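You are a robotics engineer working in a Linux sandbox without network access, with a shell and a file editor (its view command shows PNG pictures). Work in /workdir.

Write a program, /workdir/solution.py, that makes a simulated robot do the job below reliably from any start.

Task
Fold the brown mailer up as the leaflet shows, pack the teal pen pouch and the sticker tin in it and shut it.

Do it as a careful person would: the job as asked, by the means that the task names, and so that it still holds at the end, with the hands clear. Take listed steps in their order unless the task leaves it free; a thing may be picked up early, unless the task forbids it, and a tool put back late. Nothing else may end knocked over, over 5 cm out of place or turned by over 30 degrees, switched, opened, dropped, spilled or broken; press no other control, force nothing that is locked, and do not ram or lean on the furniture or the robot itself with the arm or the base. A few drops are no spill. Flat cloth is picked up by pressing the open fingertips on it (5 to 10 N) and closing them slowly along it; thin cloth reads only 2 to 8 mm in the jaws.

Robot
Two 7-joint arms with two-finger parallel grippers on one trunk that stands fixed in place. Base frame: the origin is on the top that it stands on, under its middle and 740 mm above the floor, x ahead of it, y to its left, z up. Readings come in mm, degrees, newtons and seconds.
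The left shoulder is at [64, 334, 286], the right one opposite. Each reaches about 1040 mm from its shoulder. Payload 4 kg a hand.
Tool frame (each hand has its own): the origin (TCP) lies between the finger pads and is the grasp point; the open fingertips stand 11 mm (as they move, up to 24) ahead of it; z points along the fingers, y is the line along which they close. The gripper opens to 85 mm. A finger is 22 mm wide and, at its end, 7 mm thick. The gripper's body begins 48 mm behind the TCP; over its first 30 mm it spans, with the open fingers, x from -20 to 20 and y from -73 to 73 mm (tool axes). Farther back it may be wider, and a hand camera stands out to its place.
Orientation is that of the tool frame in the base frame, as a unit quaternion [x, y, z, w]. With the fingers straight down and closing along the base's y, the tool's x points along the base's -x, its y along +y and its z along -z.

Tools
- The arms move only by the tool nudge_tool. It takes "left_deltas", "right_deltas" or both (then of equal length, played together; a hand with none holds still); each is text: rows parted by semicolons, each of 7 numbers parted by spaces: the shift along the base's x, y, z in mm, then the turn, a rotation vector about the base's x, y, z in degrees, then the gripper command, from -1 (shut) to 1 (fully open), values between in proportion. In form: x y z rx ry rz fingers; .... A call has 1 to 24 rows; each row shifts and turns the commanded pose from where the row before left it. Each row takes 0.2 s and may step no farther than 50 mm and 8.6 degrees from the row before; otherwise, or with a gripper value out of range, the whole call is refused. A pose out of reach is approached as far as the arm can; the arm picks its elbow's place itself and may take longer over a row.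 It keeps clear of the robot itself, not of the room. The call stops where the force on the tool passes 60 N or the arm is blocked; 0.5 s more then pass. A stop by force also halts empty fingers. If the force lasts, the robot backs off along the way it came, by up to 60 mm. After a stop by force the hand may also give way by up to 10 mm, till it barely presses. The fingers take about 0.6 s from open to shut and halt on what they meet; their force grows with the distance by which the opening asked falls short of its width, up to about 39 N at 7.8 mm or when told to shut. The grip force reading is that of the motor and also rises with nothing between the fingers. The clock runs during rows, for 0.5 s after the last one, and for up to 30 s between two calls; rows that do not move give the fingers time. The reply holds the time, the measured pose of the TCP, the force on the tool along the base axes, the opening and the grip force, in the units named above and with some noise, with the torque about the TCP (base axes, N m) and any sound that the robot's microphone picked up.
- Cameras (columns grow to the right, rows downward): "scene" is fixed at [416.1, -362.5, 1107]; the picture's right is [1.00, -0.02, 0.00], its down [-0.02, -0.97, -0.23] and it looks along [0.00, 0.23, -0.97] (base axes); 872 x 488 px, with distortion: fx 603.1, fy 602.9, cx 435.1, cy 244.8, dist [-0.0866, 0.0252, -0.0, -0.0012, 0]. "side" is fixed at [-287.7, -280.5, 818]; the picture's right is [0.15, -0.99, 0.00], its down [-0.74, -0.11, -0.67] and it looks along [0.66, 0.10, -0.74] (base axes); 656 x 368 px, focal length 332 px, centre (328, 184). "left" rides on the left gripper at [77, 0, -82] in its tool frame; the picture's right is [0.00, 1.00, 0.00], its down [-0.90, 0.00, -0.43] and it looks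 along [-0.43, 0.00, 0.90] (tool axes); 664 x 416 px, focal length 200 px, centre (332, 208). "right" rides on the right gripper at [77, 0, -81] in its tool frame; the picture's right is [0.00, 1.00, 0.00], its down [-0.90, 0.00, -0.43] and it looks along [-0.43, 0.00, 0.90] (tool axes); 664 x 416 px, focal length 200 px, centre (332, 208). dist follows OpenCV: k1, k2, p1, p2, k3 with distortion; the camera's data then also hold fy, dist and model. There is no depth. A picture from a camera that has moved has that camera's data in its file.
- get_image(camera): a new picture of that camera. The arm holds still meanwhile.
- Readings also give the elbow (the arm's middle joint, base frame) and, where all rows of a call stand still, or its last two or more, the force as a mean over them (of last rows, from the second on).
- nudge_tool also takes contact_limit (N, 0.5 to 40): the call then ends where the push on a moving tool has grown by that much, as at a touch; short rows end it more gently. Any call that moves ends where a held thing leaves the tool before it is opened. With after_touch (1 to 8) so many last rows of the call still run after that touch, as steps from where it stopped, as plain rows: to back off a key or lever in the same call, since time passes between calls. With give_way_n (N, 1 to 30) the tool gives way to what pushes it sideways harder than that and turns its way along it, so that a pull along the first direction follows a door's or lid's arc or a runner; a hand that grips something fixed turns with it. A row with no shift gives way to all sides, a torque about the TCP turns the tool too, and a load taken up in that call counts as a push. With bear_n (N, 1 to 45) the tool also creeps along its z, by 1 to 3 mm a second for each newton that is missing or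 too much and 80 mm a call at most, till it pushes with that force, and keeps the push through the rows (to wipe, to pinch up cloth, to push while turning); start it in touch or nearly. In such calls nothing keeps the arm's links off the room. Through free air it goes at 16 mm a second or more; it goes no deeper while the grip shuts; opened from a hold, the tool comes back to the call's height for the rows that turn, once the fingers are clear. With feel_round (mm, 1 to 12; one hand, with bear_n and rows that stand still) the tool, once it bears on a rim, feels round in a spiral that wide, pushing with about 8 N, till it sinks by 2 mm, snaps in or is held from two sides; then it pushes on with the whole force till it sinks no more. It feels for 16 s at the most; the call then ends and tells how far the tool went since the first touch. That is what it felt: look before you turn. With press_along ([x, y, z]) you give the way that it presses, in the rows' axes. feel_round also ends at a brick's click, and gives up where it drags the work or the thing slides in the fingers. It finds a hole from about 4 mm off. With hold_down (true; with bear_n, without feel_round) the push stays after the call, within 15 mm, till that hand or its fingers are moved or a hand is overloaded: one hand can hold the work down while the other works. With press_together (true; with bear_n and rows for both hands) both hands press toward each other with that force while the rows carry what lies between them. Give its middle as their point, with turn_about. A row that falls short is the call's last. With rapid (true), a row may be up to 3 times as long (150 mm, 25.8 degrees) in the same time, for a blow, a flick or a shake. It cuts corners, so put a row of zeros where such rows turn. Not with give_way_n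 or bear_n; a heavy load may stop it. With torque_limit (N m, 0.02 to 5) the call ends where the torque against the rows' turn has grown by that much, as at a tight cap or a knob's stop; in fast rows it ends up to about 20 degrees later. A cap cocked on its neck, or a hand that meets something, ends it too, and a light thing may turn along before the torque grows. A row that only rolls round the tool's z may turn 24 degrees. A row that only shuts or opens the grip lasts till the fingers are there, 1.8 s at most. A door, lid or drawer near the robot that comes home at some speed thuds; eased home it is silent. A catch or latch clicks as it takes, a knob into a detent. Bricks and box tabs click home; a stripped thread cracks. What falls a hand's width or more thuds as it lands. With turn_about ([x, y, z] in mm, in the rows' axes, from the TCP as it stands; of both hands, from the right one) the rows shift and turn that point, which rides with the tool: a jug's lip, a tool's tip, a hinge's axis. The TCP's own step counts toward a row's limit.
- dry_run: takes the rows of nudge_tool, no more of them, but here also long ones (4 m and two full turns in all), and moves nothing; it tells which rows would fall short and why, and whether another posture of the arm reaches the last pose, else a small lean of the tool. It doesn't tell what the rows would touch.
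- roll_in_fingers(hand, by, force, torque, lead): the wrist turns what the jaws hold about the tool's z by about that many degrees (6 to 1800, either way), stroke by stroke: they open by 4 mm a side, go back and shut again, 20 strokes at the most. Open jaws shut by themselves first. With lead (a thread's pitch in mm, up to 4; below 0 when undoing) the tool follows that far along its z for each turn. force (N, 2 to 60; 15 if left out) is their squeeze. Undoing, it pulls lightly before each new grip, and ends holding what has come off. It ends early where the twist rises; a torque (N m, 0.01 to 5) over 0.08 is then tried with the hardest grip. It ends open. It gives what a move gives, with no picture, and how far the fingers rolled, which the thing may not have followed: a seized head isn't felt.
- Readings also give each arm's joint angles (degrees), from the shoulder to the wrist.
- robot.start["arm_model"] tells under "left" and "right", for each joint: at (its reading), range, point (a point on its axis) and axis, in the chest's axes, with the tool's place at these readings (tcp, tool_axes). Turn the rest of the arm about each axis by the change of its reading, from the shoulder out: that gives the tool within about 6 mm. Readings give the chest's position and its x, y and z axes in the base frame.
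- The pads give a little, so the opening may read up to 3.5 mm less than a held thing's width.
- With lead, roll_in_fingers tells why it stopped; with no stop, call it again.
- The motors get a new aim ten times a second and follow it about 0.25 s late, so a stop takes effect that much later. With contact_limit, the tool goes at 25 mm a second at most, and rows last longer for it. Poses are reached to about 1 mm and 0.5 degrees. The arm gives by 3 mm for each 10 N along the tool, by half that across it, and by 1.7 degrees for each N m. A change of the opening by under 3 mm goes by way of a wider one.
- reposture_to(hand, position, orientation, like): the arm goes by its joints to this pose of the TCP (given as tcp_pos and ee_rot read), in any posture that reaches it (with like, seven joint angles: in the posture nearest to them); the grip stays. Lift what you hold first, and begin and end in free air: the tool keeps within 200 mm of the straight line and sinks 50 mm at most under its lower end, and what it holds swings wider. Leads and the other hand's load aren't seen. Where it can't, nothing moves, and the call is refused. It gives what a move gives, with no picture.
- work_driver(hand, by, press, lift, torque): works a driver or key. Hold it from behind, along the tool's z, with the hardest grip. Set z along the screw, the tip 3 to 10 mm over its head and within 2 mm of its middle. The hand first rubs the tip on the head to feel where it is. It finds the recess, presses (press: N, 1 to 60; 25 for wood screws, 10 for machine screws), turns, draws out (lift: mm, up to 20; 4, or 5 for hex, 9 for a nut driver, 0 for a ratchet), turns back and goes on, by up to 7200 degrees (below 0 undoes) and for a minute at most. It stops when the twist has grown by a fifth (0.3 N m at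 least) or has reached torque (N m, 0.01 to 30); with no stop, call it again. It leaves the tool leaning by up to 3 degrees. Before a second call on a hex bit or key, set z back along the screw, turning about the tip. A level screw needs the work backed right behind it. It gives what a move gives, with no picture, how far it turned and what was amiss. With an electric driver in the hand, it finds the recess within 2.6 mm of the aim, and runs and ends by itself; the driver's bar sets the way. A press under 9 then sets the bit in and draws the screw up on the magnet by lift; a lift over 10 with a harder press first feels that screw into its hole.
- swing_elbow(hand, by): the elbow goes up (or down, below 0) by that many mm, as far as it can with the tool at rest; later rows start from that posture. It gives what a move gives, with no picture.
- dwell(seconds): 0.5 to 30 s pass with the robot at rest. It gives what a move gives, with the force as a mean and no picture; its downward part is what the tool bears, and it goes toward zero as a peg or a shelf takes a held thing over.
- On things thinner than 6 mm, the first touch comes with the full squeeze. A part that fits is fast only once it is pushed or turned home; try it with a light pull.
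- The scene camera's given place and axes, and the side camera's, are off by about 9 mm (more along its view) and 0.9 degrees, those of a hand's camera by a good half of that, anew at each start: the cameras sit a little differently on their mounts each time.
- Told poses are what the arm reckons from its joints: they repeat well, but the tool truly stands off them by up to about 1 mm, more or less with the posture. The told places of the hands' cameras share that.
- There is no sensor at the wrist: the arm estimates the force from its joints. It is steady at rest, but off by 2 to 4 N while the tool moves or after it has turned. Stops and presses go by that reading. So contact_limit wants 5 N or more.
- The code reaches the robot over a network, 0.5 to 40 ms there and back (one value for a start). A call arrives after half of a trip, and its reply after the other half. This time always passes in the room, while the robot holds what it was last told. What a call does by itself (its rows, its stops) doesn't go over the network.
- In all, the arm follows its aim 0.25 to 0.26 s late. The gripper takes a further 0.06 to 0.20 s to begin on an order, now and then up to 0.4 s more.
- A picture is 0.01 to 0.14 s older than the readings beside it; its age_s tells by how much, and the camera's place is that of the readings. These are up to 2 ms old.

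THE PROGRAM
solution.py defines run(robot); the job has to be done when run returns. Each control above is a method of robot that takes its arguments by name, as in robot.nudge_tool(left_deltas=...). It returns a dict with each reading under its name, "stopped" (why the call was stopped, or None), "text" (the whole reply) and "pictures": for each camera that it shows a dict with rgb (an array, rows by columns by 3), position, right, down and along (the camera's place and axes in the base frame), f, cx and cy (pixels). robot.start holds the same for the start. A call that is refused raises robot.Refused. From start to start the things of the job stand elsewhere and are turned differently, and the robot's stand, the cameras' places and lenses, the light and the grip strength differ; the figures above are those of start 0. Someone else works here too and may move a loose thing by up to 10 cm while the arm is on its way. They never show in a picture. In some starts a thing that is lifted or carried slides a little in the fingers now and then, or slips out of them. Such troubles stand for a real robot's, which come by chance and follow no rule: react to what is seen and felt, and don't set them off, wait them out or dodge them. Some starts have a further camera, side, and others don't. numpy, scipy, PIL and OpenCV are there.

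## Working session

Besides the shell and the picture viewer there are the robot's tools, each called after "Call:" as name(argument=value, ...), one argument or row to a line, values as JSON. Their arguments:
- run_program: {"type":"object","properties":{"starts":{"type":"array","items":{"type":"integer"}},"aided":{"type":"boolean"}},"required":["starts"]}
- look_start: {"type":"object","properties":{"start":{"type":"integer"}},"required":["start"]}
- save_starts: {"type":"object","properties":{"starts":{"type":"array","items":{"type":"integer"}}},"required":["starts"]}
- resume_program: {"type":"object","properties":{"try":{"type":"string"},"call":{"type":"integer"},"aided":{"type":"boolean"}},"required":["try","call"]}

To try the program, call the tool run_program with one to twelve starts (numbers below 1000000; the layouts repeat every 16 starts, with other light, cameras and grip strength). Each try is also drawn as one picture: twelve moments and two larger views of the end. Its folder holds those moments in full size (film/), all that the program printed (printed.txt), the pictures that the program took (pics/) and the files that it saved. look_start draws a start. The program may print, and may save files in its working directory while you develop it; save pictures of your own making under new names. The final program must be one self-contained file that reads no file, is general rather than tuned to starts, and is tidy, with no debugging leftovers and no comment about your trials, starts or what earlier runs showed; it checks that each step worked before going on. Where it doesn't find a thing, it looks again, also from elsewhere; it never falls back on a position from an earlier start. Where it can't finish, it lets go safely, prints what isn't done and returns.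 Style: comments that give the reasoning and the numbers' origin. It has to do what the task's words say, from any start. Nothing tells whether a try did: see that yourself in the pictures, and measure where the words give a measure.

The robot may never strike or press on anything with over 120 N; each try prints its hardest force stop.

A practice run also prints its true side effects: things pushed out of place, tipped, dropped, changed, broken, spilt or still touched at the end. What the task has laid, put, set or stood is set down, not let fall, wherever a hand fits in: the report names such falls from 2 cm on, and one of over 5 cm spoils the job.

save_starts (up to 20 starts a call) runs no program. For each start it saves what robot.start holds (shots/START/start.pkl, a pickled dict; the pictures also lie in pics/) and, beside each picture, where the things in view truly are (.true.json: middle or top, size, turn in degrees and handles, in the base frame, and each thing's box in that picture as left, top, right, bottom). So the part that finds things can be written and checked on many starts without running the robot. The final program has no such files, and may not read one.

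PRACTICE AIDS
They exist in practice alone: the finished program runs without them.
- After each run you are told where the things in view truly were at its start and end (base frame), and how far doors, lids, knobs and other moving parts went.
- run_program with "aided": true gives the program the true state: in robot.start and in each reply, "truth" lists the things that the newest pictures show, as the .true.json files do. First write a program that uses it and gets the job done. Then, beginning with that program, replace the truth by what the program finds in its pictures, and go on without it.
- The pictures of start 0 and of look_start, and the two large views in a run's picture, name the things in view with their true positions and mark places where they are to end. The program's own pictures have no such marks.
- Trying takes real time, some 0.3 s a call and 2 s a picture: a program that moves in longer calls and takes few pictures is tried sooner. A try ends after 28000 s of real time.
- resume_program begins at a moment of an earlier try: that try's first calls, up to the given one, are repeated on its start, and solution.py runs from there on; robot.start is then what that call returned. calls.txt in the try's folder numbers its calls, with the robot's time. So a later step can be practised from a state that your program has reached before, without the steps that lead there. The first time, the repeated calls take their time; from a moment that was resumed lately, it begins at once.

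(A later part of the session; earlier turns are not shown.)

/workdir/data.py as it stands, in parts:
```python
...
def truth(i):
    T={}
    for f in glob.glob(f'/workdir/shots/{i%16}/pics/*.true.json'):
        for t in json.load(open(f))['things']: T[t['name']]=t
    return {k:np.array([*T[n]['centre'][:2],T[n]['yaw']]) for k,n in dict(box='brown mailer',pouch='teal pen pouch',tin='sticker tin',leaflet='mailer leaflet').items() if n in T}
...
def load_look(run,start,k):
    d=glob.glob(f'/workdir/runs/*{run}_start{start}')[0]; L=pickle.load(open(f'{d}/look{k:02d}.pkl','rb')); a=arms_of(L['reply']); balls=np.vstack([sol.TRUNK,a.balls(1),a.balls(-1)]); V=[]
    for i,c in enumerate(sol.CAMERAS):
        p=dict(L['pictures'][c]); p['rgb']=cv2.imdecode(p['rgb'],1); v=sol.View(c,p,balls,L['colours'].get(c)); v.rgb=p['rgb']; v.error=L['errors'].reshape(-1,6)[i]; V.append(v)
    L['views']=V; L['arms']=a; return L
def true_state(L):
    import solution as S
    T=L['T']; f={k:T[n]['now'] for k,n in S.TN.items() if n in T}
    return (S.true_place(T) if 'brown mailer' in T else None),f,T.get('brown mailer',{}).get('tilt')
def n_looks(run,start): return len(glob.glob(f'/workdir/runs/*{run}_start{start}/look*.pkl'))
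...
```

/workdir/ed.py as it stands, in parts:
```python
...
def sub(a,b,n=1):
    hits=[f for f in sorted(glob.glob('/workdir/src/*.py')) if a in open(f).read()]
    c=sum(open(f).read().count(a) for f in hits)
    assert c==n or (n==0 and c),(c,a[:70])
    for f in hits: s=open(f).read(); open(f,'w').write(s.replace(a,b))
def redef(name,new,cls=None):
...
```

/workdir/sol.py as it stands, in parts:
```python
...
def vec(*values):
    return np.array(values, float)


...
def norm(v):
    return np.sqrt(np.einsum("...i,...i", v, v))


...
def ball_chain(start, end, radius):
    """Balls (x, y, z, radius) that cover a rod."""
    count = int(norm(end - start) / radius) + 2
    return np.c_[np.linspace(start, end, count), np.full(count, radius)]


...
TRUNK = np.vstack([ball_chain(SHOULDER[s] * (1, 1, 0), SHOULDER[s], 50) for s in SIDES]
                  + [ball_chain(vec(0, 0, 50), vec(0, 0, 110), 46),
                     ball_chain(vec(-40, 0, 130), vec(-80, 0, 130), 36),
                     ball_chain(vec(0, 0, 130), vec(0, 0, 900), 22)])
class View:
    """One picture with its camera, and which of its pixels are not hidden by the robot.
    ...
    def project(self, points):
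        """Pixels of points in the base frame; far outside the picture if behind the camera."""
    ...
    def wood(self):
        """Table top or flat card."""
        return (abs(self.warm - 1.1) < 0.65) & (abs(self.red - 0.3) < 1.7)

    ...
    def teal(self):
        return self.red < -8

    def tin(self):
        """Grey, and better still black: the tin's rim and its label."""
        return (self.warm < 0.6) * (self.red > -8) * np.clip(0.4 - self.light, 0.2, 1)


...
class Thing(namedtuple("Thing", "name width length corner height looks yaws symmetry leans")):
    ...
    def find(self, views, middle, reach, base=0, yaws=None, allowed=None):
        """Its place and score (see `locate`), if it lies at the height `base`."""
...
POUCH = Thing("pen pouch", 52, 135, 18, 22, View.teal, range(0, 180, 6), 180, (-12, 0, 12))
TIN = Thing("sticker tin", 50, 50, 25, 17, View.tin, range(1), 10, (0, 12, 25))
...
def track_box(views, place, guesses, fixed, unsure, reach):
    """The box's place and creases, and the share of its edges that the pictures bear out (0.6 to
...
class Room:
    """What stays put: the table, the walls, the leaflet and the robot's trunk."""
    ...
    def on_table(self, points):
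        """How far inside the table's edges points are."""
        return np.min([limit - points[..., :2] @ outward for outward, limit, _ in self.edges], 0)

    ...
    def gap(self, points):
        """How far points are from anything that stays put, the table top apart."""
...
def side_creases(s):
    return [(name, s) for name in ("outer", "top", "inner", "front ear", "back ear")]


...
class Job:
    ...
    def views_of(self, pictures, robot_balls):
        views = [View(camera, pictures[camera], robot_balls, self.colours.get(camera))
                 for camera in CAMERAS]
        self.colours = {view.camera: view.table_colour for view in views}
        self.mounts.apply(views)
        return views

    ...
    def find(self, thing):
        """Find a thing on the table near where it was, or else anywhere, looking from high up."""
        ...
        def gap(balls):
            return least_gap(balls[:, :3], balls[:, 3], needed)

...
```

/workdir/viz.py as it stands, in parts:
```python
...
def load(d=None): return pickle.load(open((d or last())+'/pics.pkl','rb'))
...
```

```bash
cd /workdir && cat data.py | head -60; python3 - <<'E'
import pickle
for f in ('runs/038_start110/look01.pkl','runs/038_start110/look02.pkl','runs/038_start110/look03.pkl','runs/038_start110/look04.pkl'):
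    r=pickle.load(open(f,'rb')); t=r['T'].get('sticker tin'); print(f,r['n'],t and t['centre'])
E
python3 - <<'E'
import cv2,numpy as np
d='/workdir/runs/038_start111/pics/'
import os; print([f for f in sorted(os.listdir(d)) if f.endswith('png')][18:32])
E
```

```text
import pickle,glob,json,numpy as np,cv2,viz
np.set_printoptions(precision=1,suppress=True,linewidth=190)
def survey(i): return pickle.load(open(sorted(glob.glob(f'/workdir/runs/0[23]*_start{i}/survey.pkl'))[-1],'rb'))
def truth(i):
    T={}
    for f in glob.glob(f'/workdir/shots/{i%16}/pics/*.true.json'):
        for t in json.load(open(f))['things']: T[t['name']]=t
    return {k:np.array([*T[n]['centre'][:2],T[n]['yaw']]) for k,n in dict(box='brown mailer',pouch='teal pen pouch',tin='sticker tin',leaflet='mailer leaflet').items() if n in T}
import sol,types
def arms_of(r): return sol.Arms(types.SimpleNamespace(start=r))
def views_of(i):
    S=survey(i); out=[]; col={}
    for r in S[::-1]:
        a=arms_of(r); balls=np.vstack([sol.TRUNK,a.balls(1),a.balls(-1)])
        for c,p in r['pictures'].items():
            if c=='side': continue
            v=sol.View(c,p,balls,col.get(c)); col[c]=v.table_colour; v.rgb=p['rgb']; out.append(v)
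    return out
def classes(v):
    im=v.rgb//3
    for f,c in (('table',(200,200,0)),('card',(200,100,0)),('floor',(120,0,0)),('paper',(255,255,255)),('teal',(0,255,255))): im[getattr(v,f)()]=c
    m=v.free<0.5; im[m]=v.rgb[m]//2+np.uint8([0,0,100]); return im
def overlay(v,place,folds,k=2):
    o=sol.Outline(v,place,folds); m,q=o.match(1.5); im=cv2.resize(v.rgb,None,fx=k,fy=k,interpolation=cv2.INTER_CUBIC)
    for p,g in zip(o.pixels,q): cv2.circle(im,tuple(np.int32(((p+.5)*k-.5)*16)),20,(0,255,0) if g>.4 else (255,0,0),-1,cv2.LINE_AA,4)
    return im
REF={'back wall':(0,56.6),'front wall':(0,-56.6),'left outer wall':(-98.3,0),'right outer wall':(98.3,0)}
def fine_truth(things,flat=False):
    T={t['name'].replace('brown mailer ',''):t for t in things}; t=T['brown mailer']; ref=dict(REF)
    if flat: ref.update({'left wall top':(-161.3,0),'right wall top':(161.3,0),'left inner wall':(-168.1,0),'right inner wall':(168.1,0),'lid':(0,119.5),'tuck flap':(0,228.3)})
    A=np.array([(0,0)]+[ref[k] for k in ref if k in T])@[1,1j]; B=np.array([t['centre'][:2]]+[T[k]['pivot'][:2] for k in ref if k in T])@[1,1j]
    r=((B-B.mean())*np.conj(A-A.mean())).sum()+3300*np.exp(1j*np.radians(t['yaw'])); r/=abs(r); c=B.mean()-r*A.mean(); return np.array([c.real,c.imag,np.degrees(np.angle(r))])
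def start_truth(i): return fine_truth([t for f in glob.glob(f'/workdir/shots/{i%16}/pics/*.true.json') for t in json.load(open(f))['things']],True)
def load_look(run,start,k):
    d=glob.glob(f'/workdir/runs/*{run}_start{start}')[0]; L=pickle.load(open(f'{d}/look{k:02d}.pkl','rb')); a=arms_of(L['reply']); balls=np.vstack([sol.TRUNK,a.balls(1),a.balls(-1)]); V=[]
    for i,c in enumerate(sol.CAMERAS):
        p=dict(L['pictures'][c]); p['rgb']=cv2.imdecode(p['rgb'],1); v=sol.View(c,p,balls,L['colours'].get(c)); v.rgb=p['rgb']; v.error=L['errors'].reshape(-1,6)[i]; V.append(v)
    L['views']=V; L['arms']=a; return L
def true_state(L):
    import solution as S
    T=L['T']; f={k:T[n]['now'] for k,n in S.TN.items() if n in T}
    return (S.true_place(T) if 'brown mailer' in T else None),f,T.get('brown mailer',{}).get('tilt')
def n_looks(run,start): return len(glob.glob(f'/workdir/runs/*{run}_start{start}/look*.pkl'))
def short(n): return n if isinstance(n,str) else ''.join(w[0] for w in n[0].split())+'+-'[n[1]<0]
runs/038_start110/look01.pkl 6 [37.0, -133.0, 9.0]
runs/038_start110/look02.pkl 10 [37.0, -133.0, 9.0]
runs/038_start110/look03.pkl 20 [37.0, -133.0, 9.0]
runs/038_start110/look04.pkl 30 [37.0, -133.0, 9.0]
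['040_left.png', '043_left.png', '044_scene.png', '045_left.png', '046_right.png', '048_left.png', '053_scene.png', '054_left.png', '055_right.png', '061_right.png', '067_scene.png', '068_left.png', '069_right.png', '071_scene.png']
```

```bash
cd /workdir && python3 - <<'E'
import cv2,numpy as np,pickle
d='/workdir/runs/038_start111/pics/'
a=[cv2.imread(d+f) for f in ('055_right.png','061_right.png')]
d='/workdir/runs/038_start110/pics/'
b=[cv2.imread(d+f) for f in ('007_left.png','008_right.png')]
cv2.imwrite('v/a.png',np.vstack([np.hstack(a),np.hstack(b)]))
r=pickle.load(open('runs/038_start111/look06.pkl','rb')); print({k:v for k,v in r['reply'].items() if k.startswith('right')}); print(r['T'].get('teal pen pouch'))
E
```

```text
{'right_tcp_pos': [269.2, -331.0, 99.7], 'right_ee_rot': [0.734, -0.628, -0.198, -0.166], 'right_wrist_force': [2.9, 3.4, 2.1], 'right_torque': [-0.14, 0.47, 0.2], 'right_width': 72.0, 'right_grip_force': 0.1, 'right_joint angles': [-21.5, 25.6, 15.5, 136.6, -37.2, 48.5, -11.9], 'right_elbow': [229.0, -403.0, 663.9], "right joints allow a turn about the tool's z of": [220.0, -340.0]}
{'name': 'teal pen pouch', 'centre': [263.0, -325.0, 11.0], 'size': [52.0, 135.0, 22.0], 'yaw': 10.0, 'tilt': 0, 'foot_top_z': [0.0, 22.0]}
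```

View /workdir/v/a.png

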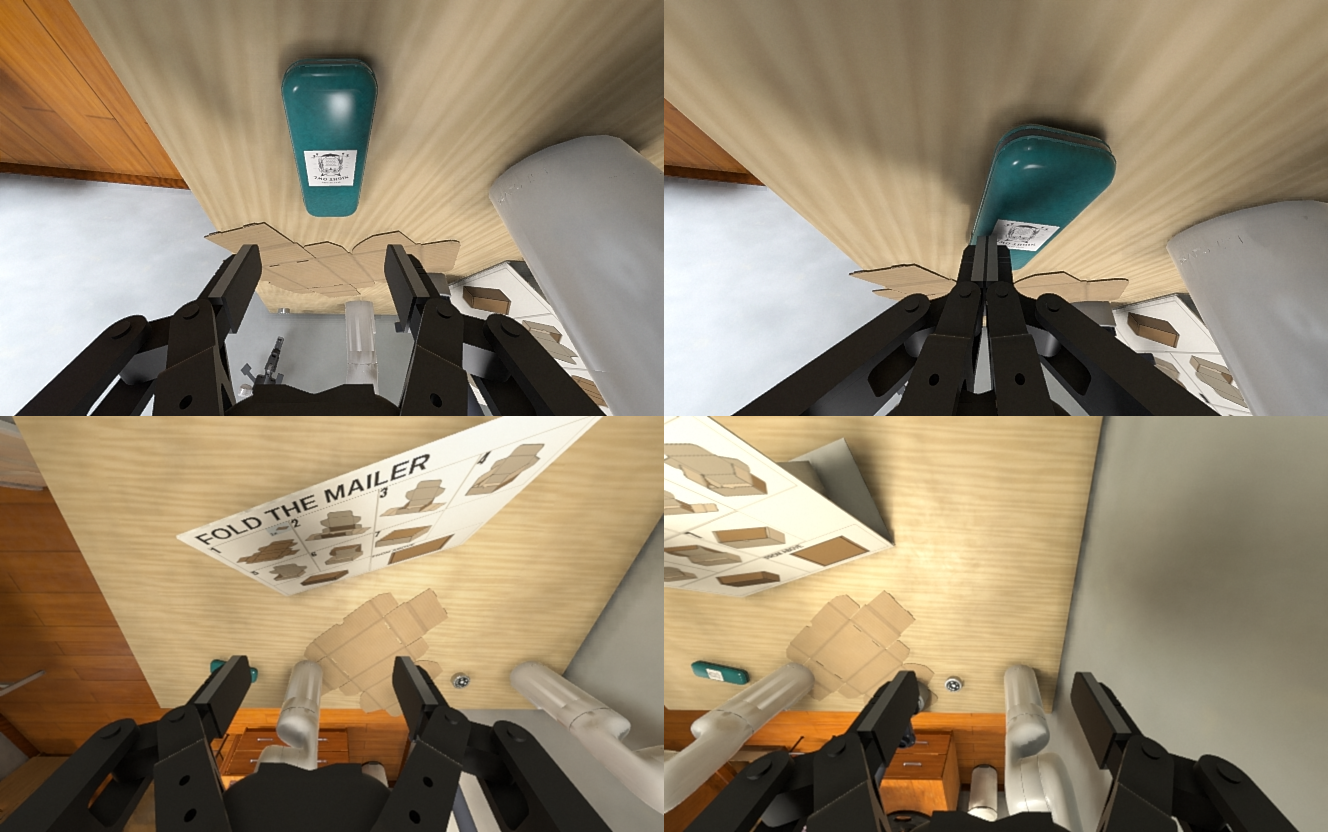

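```bash
cd /workdir && ./mk h_aided.py && cat > t1.py <<'E'
from data import *
from sol import *
import sol
ims=[]
for st in (110,101,104,113):
    L=load_look('038',st,1); V=L['views']; room=Room(V)
    free=lambda p:(room.on_table(p)>0)&(room.gap(p+10*Z)>35)
    t=np.array(L['T']['sticker tin']['centre'])
    a=TIN.find(V,t,20); b=TIN.find(V,vec(300,0),900,allowed=lambda p:free(p)&(norm(p[:,:2]-t[:2])>60))
    print(st,t,a,b)
    row=[]
    for v in V:
        c=v.project(vec(20,0,10)).astype(int); im=v.rgb.copy(); m=v.free<.5; im[m]=im[m]//2+np.uint8([0,0,100])
        im=cv2.copyMakeBorder(im,300,300,300,300,0); x,y=np.clip(c+300,60,None); cr=im[y-50:y+50,x-50:x+50]
        row.append(cv2.resize(cr,(300,300)) if cr.size else np.zeros((300,300,3),np.uint8))
    ims.append(np.vstack(row))
cv2.imwrite('v/a.png',np.hstack(ims)[...,::-1])
E
python3 t1.py
```

```text
110 [  37. -133.    9.] (array([  39., -128.,    0.]), np.float32(0.3326285)) (array([ -22., -480.,    0.]), np.float32(0.29305223))
101 [214. 285.   9.] (array([210., 287.,   0.]), np.float32(0.4222237)) (array([-355., -112.,    0.]), np.float32(0.3164328))
104 [214. 342.   9.] (array([223., 355.,   0.]), np.float32(0.42672825)) (array([-247.,  570.,    0.]), np.float32(0.4238444))
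113 [260.  86.   9.] (array([255.,  80.,   0.]), np.float32(0.382861)) (array([-281., -602.,    0.]), np.float32(0.2510026))
```

View /workdir/v/a.png

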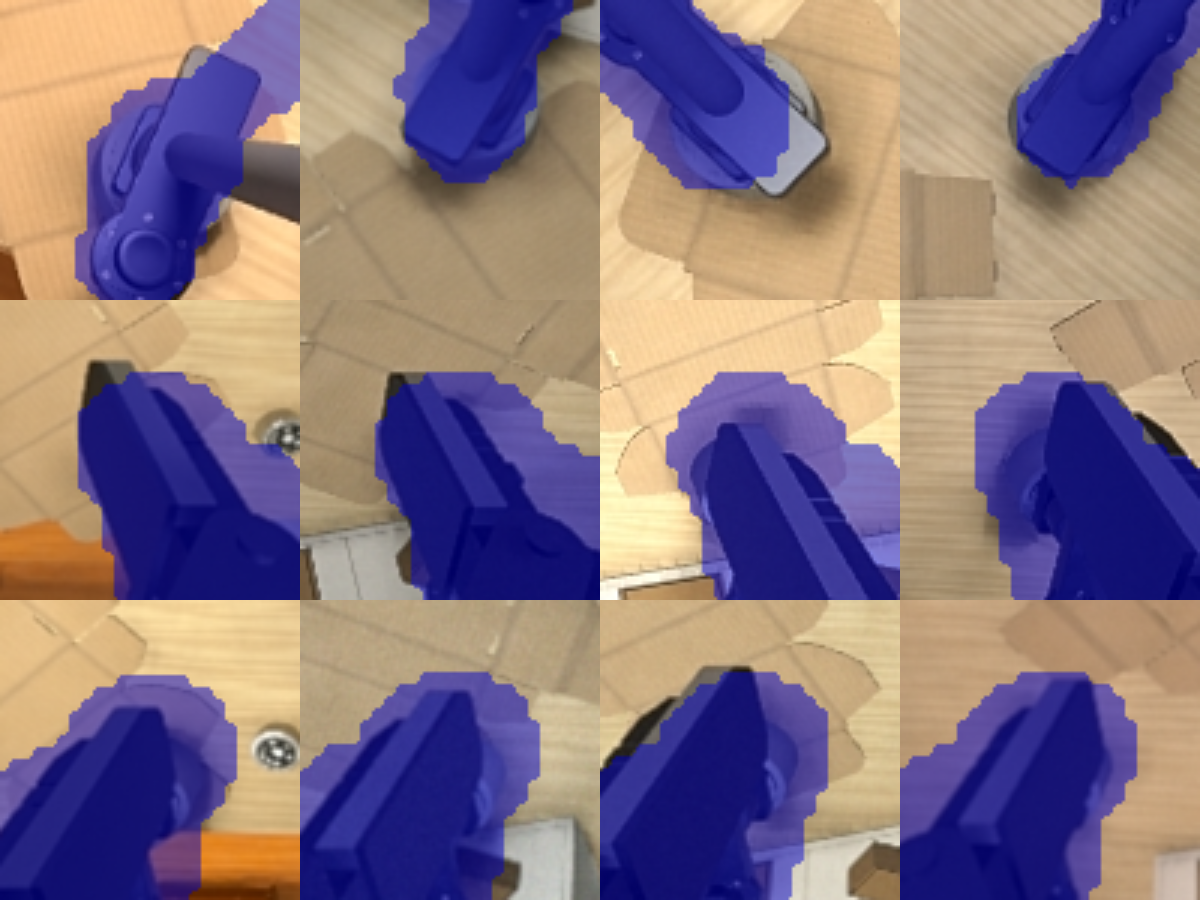

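```bash
cd /workdir && cat > t1.py <<'E'
from data import *
from sol import *
import sol,sys
old=View.tin
def island(self):
    w=self.wood(); return ndimage.binary_fill_holes(w)&~w
def v1(self): return old(self)*np.where(island(self),1,.4)
def v2(self): return (self.warm < 0.6) * (self.red > -8) * np.where(island(self),np.clip(0.7 - self.light, 0.5, 1),.35*np.clip(0.4 - self.light, 0.2, 1))
cases=[('038',s) for s in (101,102,104,105,107,109,110,111,113,114)]+[('036',s) for s in (0,3,7,10,12)]+[('s',s) for s in (4,6,11,30,35)]
for run,st in cases[int(sys.argv[1])::2]:
    if run=='s': V=views_of(st)[:3]; t=truth(st)['tin']
    else: L=load_look(run,st,1); V=L['views']; t=truth(st)['tin']
    room=Room(V)
    free=lambda p:(room.on_table(p)>0)&(room.gap(p+10*Z)>35); out=[]
    for f in (old,v1,v2):
        T=TIN._replace(looks=f)
        a=T.find(V,t,20); b=T.find(V,vec(300,0),900,allowed=lambda p:free(p)&(norm(p[:,:2]-t[:2])>90)); out.append('%.2f/%.2f%s'%(a[1],b[1],b[0][:2].astype(int)))
    print(st,*out,flush=True)
E
(python3 t1.py 0 & python3 t1.py 1; wait)
```

```text
102 0.43/0.20[-99 338] 0.42/0.18[-15 387] 0.55/0.27[ 191 -344]
101 0.42/0.32[-355 -112] 0.42/0.20[  13 -470] 0.59/0.20[  13 -470]
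104 0.43/0.42[-247  570] 0.43/0.19[  23 -455] 0.54/0.22[ 161 -309]
105 0.38/0.25[-124  318] 0.29/0.19[ -26 -386] 0.43/0.22[ -27 -385]
107 0.42/0.30[-290 -551] 0.41/0.17[-20 387] 0.54/0.23[ 229 -542]
109 0.33/0.38[17 70] 0.33/0.17[-19 387] 0.43/0.17[-19 387]
110 0.33/0.29[ -22 -480] 0.25/0.19[ 654 -236] 0.31/0.19[ 654 -236]
111 0.40/0.33[-294  617] 0.40/0.19[ 22 460] 0.51/0.26[ 178 -296]
113 0.38/0.25[-281 -602] 0.38/0.19[-366   73] 0.55/0.19[-366   73]
114 0.52/0.23[-131  315] 0.52/0.23[-132  316] 0.63/0.23[-132  316]
0 0.57/0.19[ -3 383] 0.57/0.17[ -4 382] 0.69/0.36[   5 -107]
3 0.28/0.22[-346   92] 0.27/0.19[  9 462] 0.34/0.24[ 261 -395]
7 0.34/0.27[-416  -32] 0.34/0.19[ -12 -471] 0.44/0.23[   7 -214]
10 0.50/0.25[-405   98] 0.49/0.19[  24 -453] 0.64/0.34[ 227 -432]
12 0.51/0.28[-320 -113] 0.51/0.19[ 21 455] 0.68/0.28[ 187 -292]
6 0.50/0.28[-273  598] 0.50/0.18[-21 477] 0.68/0.33[ 189 -335]
4 0.36/0.25[ -66 -710] 0.36/0.20[-22 388] 0.49/0.24[ 269 -423]
11 0.47/0.36[-314  144] 0.47/0.20[-140    4] 0.58/0.34[ 222 -533]Traceback (most recent call last):
  File "/workdir/t1.py", line 11, in <module>
    if run=='s': V=views_of(st)[:3]; t=truth(st)['tin']
                   ~~~~~~~~^^^^
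  File "/workdir/data.py", line 12, in views_of
    S=survey(i); out=[]; col={}
  File "/workdir/data.py", line 3, in survey
    def survey(i): return pickle.load(open(sorted(glob.glob(f'/workdir/runs/0[23]*_start{i}/survey.pkl'))[-1],'rb'))
                                           ~~~~~~~~~~~~~~~~~~~~~~~~~~~~~~~~~~~~~~~~~~~~~~~~~~~~~~~~~~~~~~^^^^
IndexError: list index out of range
Traceback (most recent call last):
  File "/workdir/t1.py", line 11, in <module>
    if run=='s': V=views_of(st)[:3]; t=truth(st)['tin']
                   ~~~~~~~~^^^^
  File "/workdir/data.py", line 12, in views_of
    S=survey(i); out=[]; col={}
  File "/workdir/data.py", line 3, in survey
    def survey(i): return pickle.load(open(sorted(glob.glob(f'/workdir/runs/0[23]*_start{i}/survey.pkl'))[-1],'rb'))
                                           ~~~~~~~~~~~~~~~~~~~~~~~~~~~~~~~~~~~~~~~~~~~~~~~~~~~~~~~~~~~~~~^^^^
IndexError: list index out of range
```

```bash
cd /workdir && cat ed.py && cat > t1.py <<'E'
from data import *
from sol import *
import sol,sys,time
old=View.tin
def v1(self):
    w=self.wood(); return old(self)*np.where(ndimage.binary_fill_holes(w),1,.4)
TIN=TIN._replace(looks=v1); ims=[]
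for st in (0,7,10,12):
    d=glob.glob(f'runs/036_start{st}')[0]; last=None
    for k in range(1,n_looks('036',st)+1):
        r=pickle.load(open(f'{d}/look{k:02d}.pkl','rb'))
        if 'pack' not in r['stage']: continue
        L=load_look('036',st,k); V=L['views']; t=time.process_time()
        p,f,sh=track_box(V,L['place'],[L['folds']],side_creases(1)+side_creases(-1),(),120); t=time.process_time()-t
        tp=true_state(L)[0]; o=[]
        for T,n in ((POUCH,'teal pen pouch'),(TIN,'sticker tin')):
            q=L['T'].get(n)
            if q and norm(np.array(q['centre'][:2])-p[:2])<60 and q['centre'][2]<40:
                a,s=T.find(V,p,130,base=q['foot_top_z'][0]); o.append('%s %s %.2f'%(n[-3:],a-[*q['centre'][:2],q['yaw']],s))
            elif T is TIN and 'work' in r['by'].split('>')[-2]:
                a,s=T.find(V,p,80,base=25); o.append('no tin %.2f'%s)
        print(st,k,r['n'],r['by'][-22:],'%.2f %.1fs'%(sh,t),p-tp if tp is not None else None,*o)
        if st==0 and r['by'].endswith('work>measure'): ims.append(np.hstack([cv2.resize(v.rgb,(664,416)) for v in V]))
cv2.imwrite('v/a.png',np.vstack(ims)[...,::-1])
E
python3 t1.py
```

```text
import glob
def sub(a,b,n=1):
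    hits=[f for f in sorted(glob.glob('/workdir/src/*.py')) if a in open(f).read()]
    c=sum(open(f).read().count(a) for f in hits)
    assert c==n or (n==0 and c),(c,a[:70])
    for f in hits: s=open(f).read(); open(f,'w').write(s.replace(a,b))
def redef(name,new,cls=None):
    "replace (or delete) a top-level def/class, or a method of cls"
    import ast
    for f in sorted(glob.glob('/workdir/src/*.py')):
        s=open(f).read(); body=ast.parse(s).body
        if cls: body=[m for c in body if getattr(c,'name',0)==cls for m in c.body]
        for n in body:
            if getattr(n,'name',0)==name:
                L=s.split('\n'); a=min([n.lineno]+[d.lineno for d in n.decorator_list])-1; b=n.end_lineno
                if not new.strip(): b+=1 if cls else 2
                open(f,'w').write('\n'.join(L[:a]+(new.strip('\n').split('\n') if new.strip() else [])+L[b:])); return
    raise KeyError(name)
0 32 272 reach>measure>measure 0.65 0.3s [-1.5 -0.  -0. ]
0 33 280 slide>measure>measure 0.67 0.3s [-0.9  0.3 -0.4]
0 34 285 reach>measure>measure 0.64 0.3s [-1.6 -0.4 -0.3]
0 35 289 transfer>find>find 0.63 0.3s [-1.  -1.4 -0.1]
0 36 297 pack>transfer>transfer 0.60 0.3s [-0.9  0.1 -0.2]
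0 37 306 transfer>find>find 0.61 0.2s [ 0.4  0.8 -0. ]
0 38 313 pack>transfer>transfer 0.49 8.0s [-0.9 -0.7  0.1]
0 39 319 work>measure>measure 0.62 0.3s [ 0.7 -0.3 -0.1] uch [  0.8   0.6 179. ] 0.72
0 40 324 reach>measure>measure 0.63 0.3s [-1.5 -0.1 -0.1] uch [  0.7   0.7 180. ] 0.77
0 41 330 transfer>find>find 0.67 0.2s [-1.7  0.3 -0.4] uch [ -4.6   3.1 174. ] 0.30
0 42 338 pack>transfer>transfer 0.59 0.3s [-1.2 -0.2  0.1] uch [  1.9  -0.3 180. ] 0.72
0 43 344 work>measure>measure 0.59 0.3s [-0.7 -0.1  0.2] uch [  2.4   0.8 180. ] 0.66 tin [ 0.9 -2.7 50. ] 0.40
7 31 262 reach>measure>measure 0.55 0.3s [-0.7 -1.1 -0.3]
7 32 270 slide>measure>measure 0.57 0.3s [-1.2 -1.2 -0.4]
7 33 275 reach>measure>measure 0.65 0.3s [ 1.  -1.6 -0.2]
7 34 281 transfer>find>find 0.67 0.3s [ 0.9 -1.9 -0.3]
7 35 289 pack>transfer>transfer 0.65 6.3s [ 1.3 -1.9 -0.4]
7 36 297 transfer>find>find 0.66 0.3s [ 0.  -0.5 -0.1]
7 37 304 pack>transfer>transfer 0.52 9.4s [-0.2 -0.9 -1. ]
7 38 310 work>measure>measure 0.58 10.0s [-1.6 -0.4 -0.4] uch [ 0.7  0.1 -2. ] 0.64
7 39 315 reach>measure>measure 0.64 0.3s [ 0.7 -1.4 -0.1] uch [ 2.9 -0.9  1. ] 0.77
7 40 319 transfer>find>find 0.65 0.3s [ 0.6 -0.6  0.4] uch [ 3.1 -1.1  1. ] 0.72
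7 41 326 pack>transfer>transfer 0.59 0.3s [ 0.6 -1.1 -0.1] uch [ 4.9 -2.6 -1. ] 0.53
7 42 332 work>measure>measure 0.58 0.3s [ 0.3 -1.   0. ] uch [ 4.8 -2.5 -1. ] 0.57 tin [ -3.7  -3.  116. ] 0.30
10 32 267 reach>measure>measure 0.65 0.3s [ 0.1 -0.8 -0.3]
10 33 271 transfer>find>find 0.66 0.2s [-0.1 -1.4 -0.2]
10 34 279 pack>transfer>transfer 0.64 0.3s [-0.1 -1.4 -0.3]
10 35 287 transfer>find>find 0.67 0.2s [-0.8 -0.3 -0.1]
10 36 295 pack>transfer>transfer 0.47 7.0s [ 0.4 -0.2 -0. ]
10 37 301 work>measure>measure 0.62 0.3s [ 0.2 -0.2  0.2] uch [1.3 3.3 0. ] 0.62
10 38 306 reach>measure>measure 0.65 0.3s [-0.1 -1.1 -0.1] uch [ 3.  -0.6  0. ] 0.74
10 39 310 transfer>find>find 0.66 0.3s [ 0.7 -0.4  0.3] uch [ 2.9 -0.9  0. ] 0.70
10 40 317 pack>transfer>transfer 0.61 0.3s [-1.1 -1.3  0.1] uch [ 1.  -0.8  2. ] 0.58
10 41 323 work>measure>measure 0.60 0.3s [-0.8 -1.6  0.1] uch [ 2.3 -1.1  1. ] 0.52 tin [ -4.2  -0.6 137. ] 0.40
12 32 269 reach>measure>measure 0.67 0.3s [ 0.3 -2.5 -0. ]
12 33 274 transfer>find>find 0.66 0.3s [ 1.2 -1.2 -0.4]
12 34 282 pack>transfer>transfer 0.52 9.1s [ 1.1 -1.1 -0.2]
12 35 288 work>measure>measure 0.66 0.3s [ 1.1 -0.5  0. ] uch [  3.6   2.  182. ] 0.62
12 36 293 reach>measure>measure 0.66 0.3s [ 0.6 -1.6  0.3] uch [  2.1  -1.1 179. ] 0.72
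12 37 297 transfer>find>find 0.70 0.3s [ 0.4 -1.2  0. ] uch [  0.8  -2.8 180. ] 0.71
12 38 304 pack>transfer>transfer 0.63 0.3s [ 0.5 -2.   0.1] uch [  3.   -1.5 181. ] 0.59
12 39 310 work>measure>measure 0.62 0.3s [ 0.9 -2.   0. ] uch [  2.3  -1.6 181. ] 0.61 tin [ -5.2   0.9 141. ] 0.17Traceback (most recent call last):
  File "/workdir/t1.py", line 24, in <module>
    cv2.imwrite('v/a.png',np.vstack(ims)[...,::-1])
                          ~~~~~~~~~^^^^^
    return _nx.concatenate(arrs, 0, dtype=dtype, casting=casting)
           ~~~~~~~~~~~~~~~^^^^^^^^^^^^^^^^^^^^^^^^^^^^^^^^^^^^^^^
ValueError: need at least one array to concatenate
```

View /workdir/v/a.png

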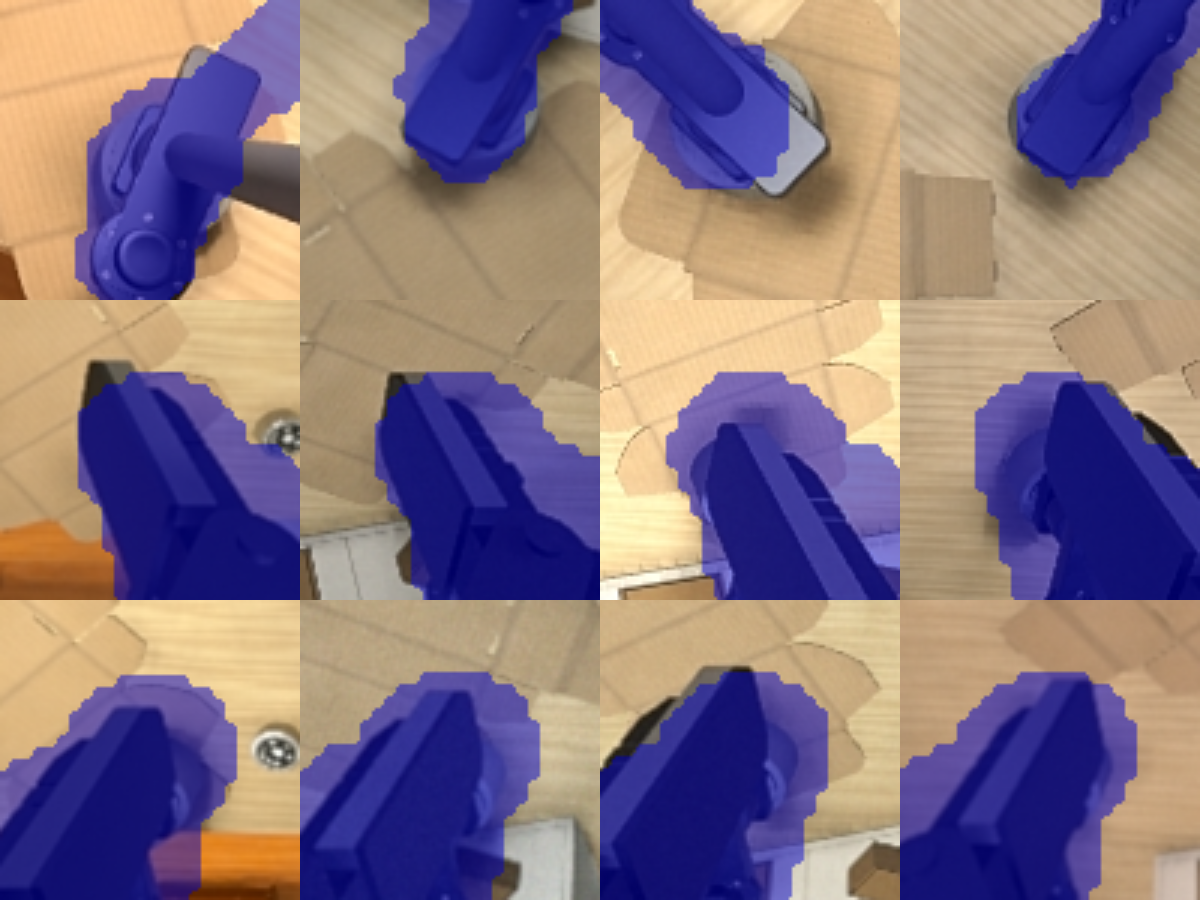

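```bash
cd /workdir && cat > t1.py <<'E'
from data import *
from sol import *
ims=[]
for st,k in ((0,43),(7,42),(10,41),(12,39),(12,36)):
    L=load_look('036',st,k); row=[]
    for v in L['views']:
        c=v.project(vec(*L['place'][:2],35)); d=norm(v.position-vec(*L['place'][:2],35)); h=int(v.focal[0]*80/d)
        im=v.rgb.copy(); m=v.free<.5; im[m]=im[m]//2+np.uint8([0,0,100]); e=np.uint8(255*np.dstack([v.tin(),v.teal()*.5,v.free<.5]))
        for i in (im,e): row.append(cv2.resize(cv2.getRectSubPix(i,(2*h,2*h),tuple(c)),(220,220)))
    ims.append(np.hstack(row))
cv2.imwrite('v/a.png',np.vstack(ims)[...,::-1])
E
python3 t1.py
```

```text
(no output)
```

View /workdir/v/a.png

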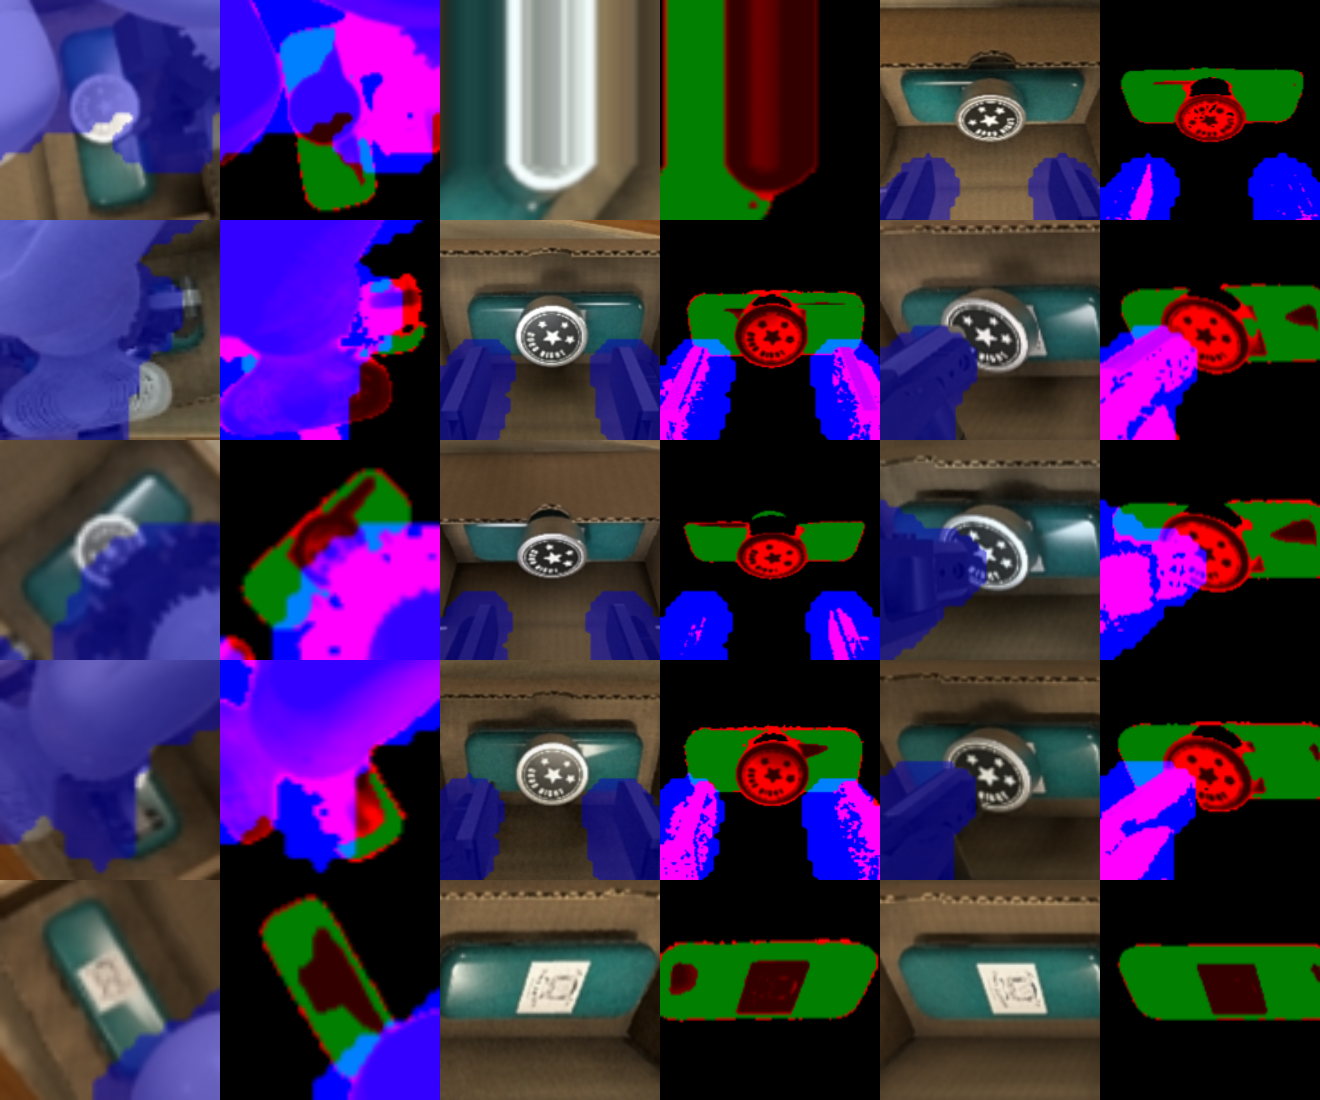

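```bash
cd /workdir && python3 - <<'E'
from ed import *
redef('tin','''
    def tin(self):
        """Grey, and better still black: the tin's rim and its label. So is the robot, but it
        reaches in from the picture's border, while the tin has wood, card or pouch all round."""
        lone = ndimage.binary_fill_holes(ndimage.binary_closing(self.wood() | self.teal()))
        grey = (self.warm < 0.6) & ~self.teal()
        return grey * np.clip(0.4 - self.light, 0.2, 1) * np.where(lone, 1, 0.4)
''',cls='View')
E
./mk h_aided.py; cat > t1.py <<'E'
from data import *
from sol import *
import sol,sys
cases=[('038',s) for s in (101,102,104,105,107,109,110,111,113,114)]+[('036',s) for s in (0,3,7,10,12)]
for run,st in cases[int(sys.argv[1])::2]:
    L=load_look(run,st,1); V=L['views']; t=truth(st)['tin']
    room=Room(V)
    free=lambda p:(room.on_table(p)>0)&(room.gap(p+10*Z)>35); out=[]
    a=TIN.find(V,t,20); b=TIN.find(V,vec(300,0),900,allowed=lambda p:free(p)&(norm(p[:,:2]-t[:2])>90)); out.append('%.2f/%.2f'%(a[1],b[1]))
    d=glob.glob(f'runs/{run}_start{st}')[0]
    for k in range(2,n_looks(run,st)+1):
        r=pickle.load(open(f'{d}/look{k:02d}.pkl','rb')); q=r['T'].get('sticker tin')
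        if 'sticker' in r['stage'] and 'measure' in r['by']:
            L=load_look(run,st,k); out.append('%s%.2f'%('in' if q and q['centre'][2]>20 else 'none',TIN.find(L['views'],L['place'],70,25)[1]))
        elif 'find' in r['by'] and q and min(norm(np.array(r['reply'][h+'_tcp_pos'])-q['centre']) for h in ('left','right'))<130:
            L=load_look(run,st,k); out.append('near%.2f'%TIN.find(L['views'],np.array(q['centre']),130)[1])
    print(st,*out,flush=True)
E
(python3 t1.py 0 & python3 t1.py 1; wait)
```

```text
102 0.43/0.19 near0.52 near0.47
101 0.42/0.21 near0.52 near0.60 near0.55
105 0.29/0.19 near0.43 near0.67 near0.67
104 0.43/0.20 near0.62 near0.69 near0.70
109 0.33/0.17 near0.49 near0.44 near0.59
107 0.42/0.17 near0.49 near0.54
111 0.40/0.19 near0.68 near0.48 near0.52
110 0.27/0.37 near0.50 near0.42
114 0.52/0.23 near0.45 near0.63
113 0.38/0.19 near0.43 near0.55
3 0.28/0.19
0 0.57/0.19 none0.07 near0.64 in0.40
10 0.50/0.19 none0.10 near0.42 in0.40
7 0.34/0.19 near0.59 none0.10 near0.50 in0.30
12 0.51/0.19 near0.54 none0.06 near0.63 in0.31
```

```bash
cd /workdir && python3 - <<'E'
from ed import *
sub('''ball_chain(vec(0, 0, 50), vec(0, 0, 110), 46),
                     ball_chain(vec(-40, 0, 130), vec(-80, 0, 130), 36),''','''ball_chain(vec(0, 0, 30), vec(0, 0, 110), 50),
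                     ball_chain(vec(20, 0, 130), vec(-80, 0, 130), 42),''')
sub('ndimage.binary_closing(self.wood() | self.teal())','self.wood() | self.teal()')
E
./mk h_aided.py; (python3 t1.py 0 & python3 t1.py 1; wait)
```

```text
102 0.43/0.19 near0.52 near0.47
101 0.42/0.21 near0.52 near0.60 near0.55
105 0.29/0.19 near0.43 near0.67 near0.67
104 0.43/0.20 near0.62 near0.69 near0.70
109 0.33/0.17 near0.49 near0.44 near0.59
107 0.42/0.17 near0.48 near0.54
110 0.27/0.38 near0.50 near0.42
111 0.40/0.19 near0.68 near0.48 near0.52
113 0.38/0.19 near0.43 near0.55
114 0.52/0.23 near0.45 near0.63
3 0.28/0.19
0 0.57/0.19 none0.07 near0.64 in0.40
10 0.50/0.19 none0.10 near0.42 in0.40
7 0.34/0.19 near0.59 none0.10 near0.50 in0.30
12 0.51/0.19 near0.54 none0.06 near0.63 in0.17
```

```bash
cd /workdir && cat > t2.py <<'E'
from data import *
from sol import *
L=load_look('038',110,1); V=L['views']; t=truth(110)['tin']; room=Room(V)
free=lambda p:(room.on_table(p)>0)&(room.gap(p+10*Z)>35)
b=TIN.find(V,vec(300,0),900,allowed=lambda p:free(p)&(norm(p[:,:2]-t[:2])>90)); print(b,room.leaflet,truth(110)['leaflet'])
v=V[0]; im=v.rgb.copy(); m=v.free<.5; im[m]=im[m]//2+np.uint8([0,0,100]); cv2.circle(im,tuple(v.project(vec(*b[0][:2],15)).astype(int)),20,(255,0,0),2)
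cv2.imwrite('v/a.png',im[...,::-1])
E
python3 t2.py
```

```text
(array([ -23., -481.,    0.]), np.float32(0.37531176)) [468. 188. -72.] [454. 195. -73.]
```

View /workdir/v/a.png

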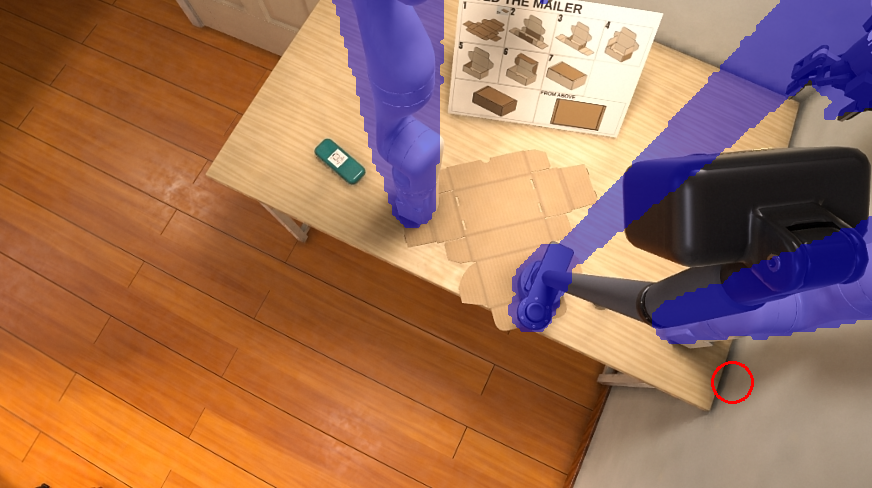

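```bash
cd /workdir && cat > t2.py <<'E'
from data import *
from sol import *
ims=[]
for st in (101,102,104,105,107,109):
    v=load_look('038',st,1)['views'][0]; im=v.rgb.copy(); m=v.free<.5; im[m]=im[m]//2+np.uint8([0,0,100]); ims.append(cv2.resize(im,None,fx=.75,fy=.75)); print(v.told)
print(load_look('038',110,1)['views'][0].told)
cv2.imwrite('v/a.png',np.vstack([np.hstack(ims[i:i+2]) for i in (0,2,4)])[...,::-1])
E
python3 t2.py
```

```text
[ 449.1  248.7 1356.3]
[ 254.5  -46.7 1045.8]
[ 329.4  -24.2 1104.9]
[ 220.8  -74.5 1058.8]
[ 387.  -167.1 1064.1]
[ 563.7 -345.5 1418. ]
[-268.6  121.7 1076.4]
```

View /workdir/v/a.png

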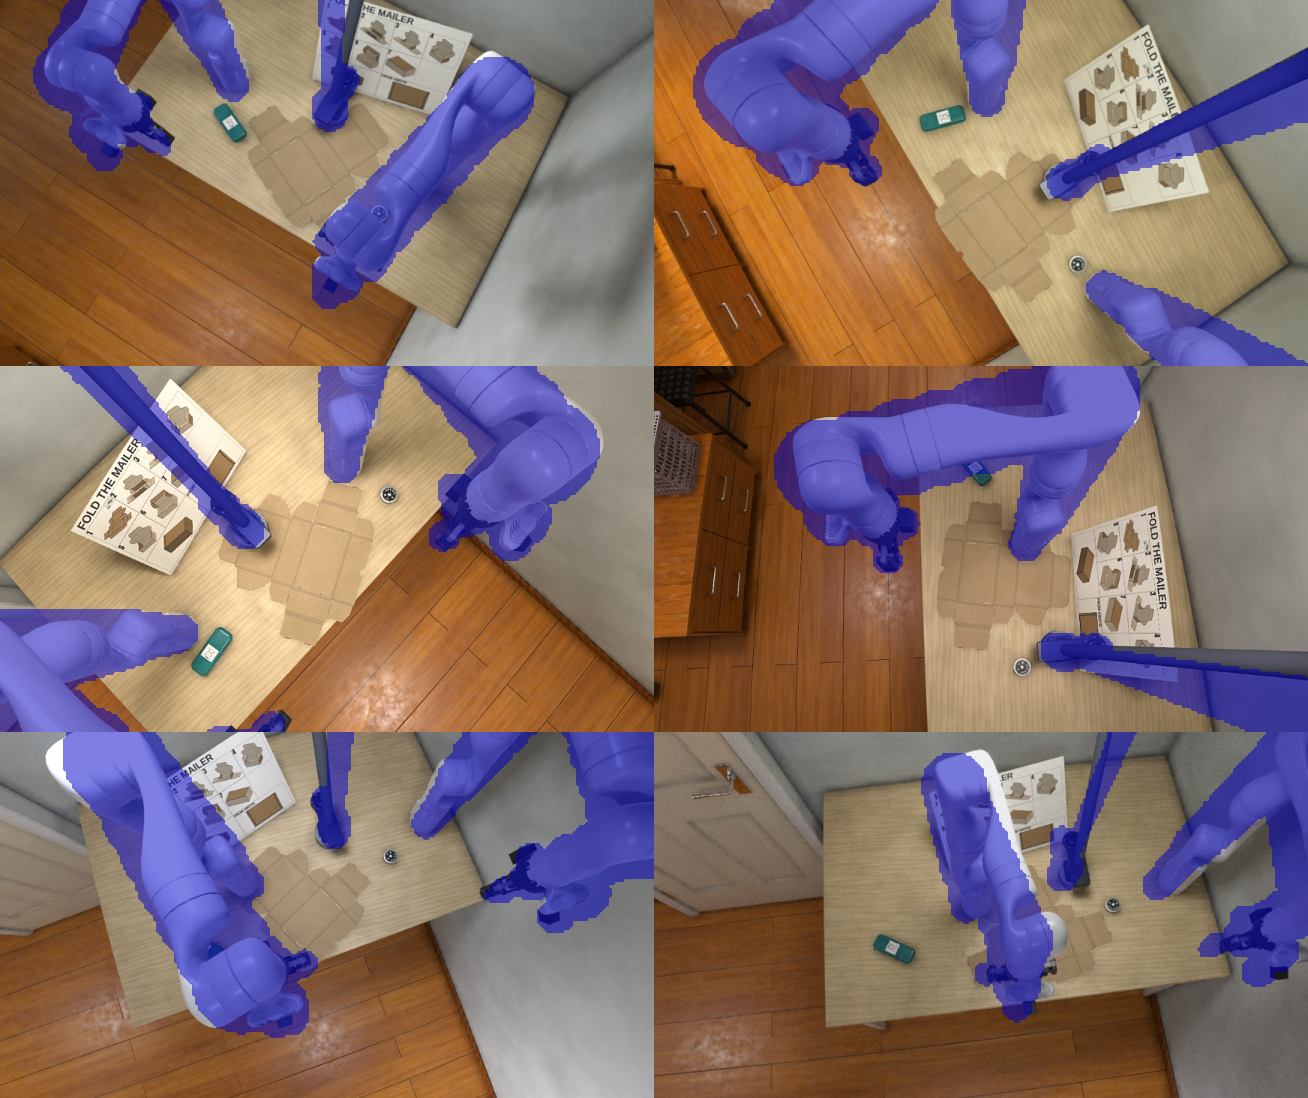

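```bash
cd /workdir && cat > t2.py <<'E'
from data import *
from sol import *
v=load_look('038',110,1)['views'][0]
for p in ((545,280),(600,290),(650,303),(720,290),(790,270),(740,200),(640,205)):
    f=cv2.undistortPoints(((np.array([p],float)-v.centre)/v.focal)[:,None],np.eye(3),v.dist)[0,0]; r=np.r_[f,1]@v.axes; t=-v.told[1]/r[1]; print(p,v.told+t*r,t/v.focal[0])
E
python3 t2.py
```

```text
(545, 280) [-18.1   0.  150.2] 1.9433119547158693
(600, 290) [-120.9    0.   582.2] 1.0310545432334364
(650, 303) [-159.7    0.   732.9] 0.7114799309707682
(720, 290) [-167.1    0.   827.1] 0.5197889670109074
(790, 270) [-167.9    0.   881.8] 0.4103490545730039
(740, 200) [-107.9    0.   820.7] 0.5615198660060049
(640, 205) [-31.5   0.  617.9] 1.0034374458177138
```

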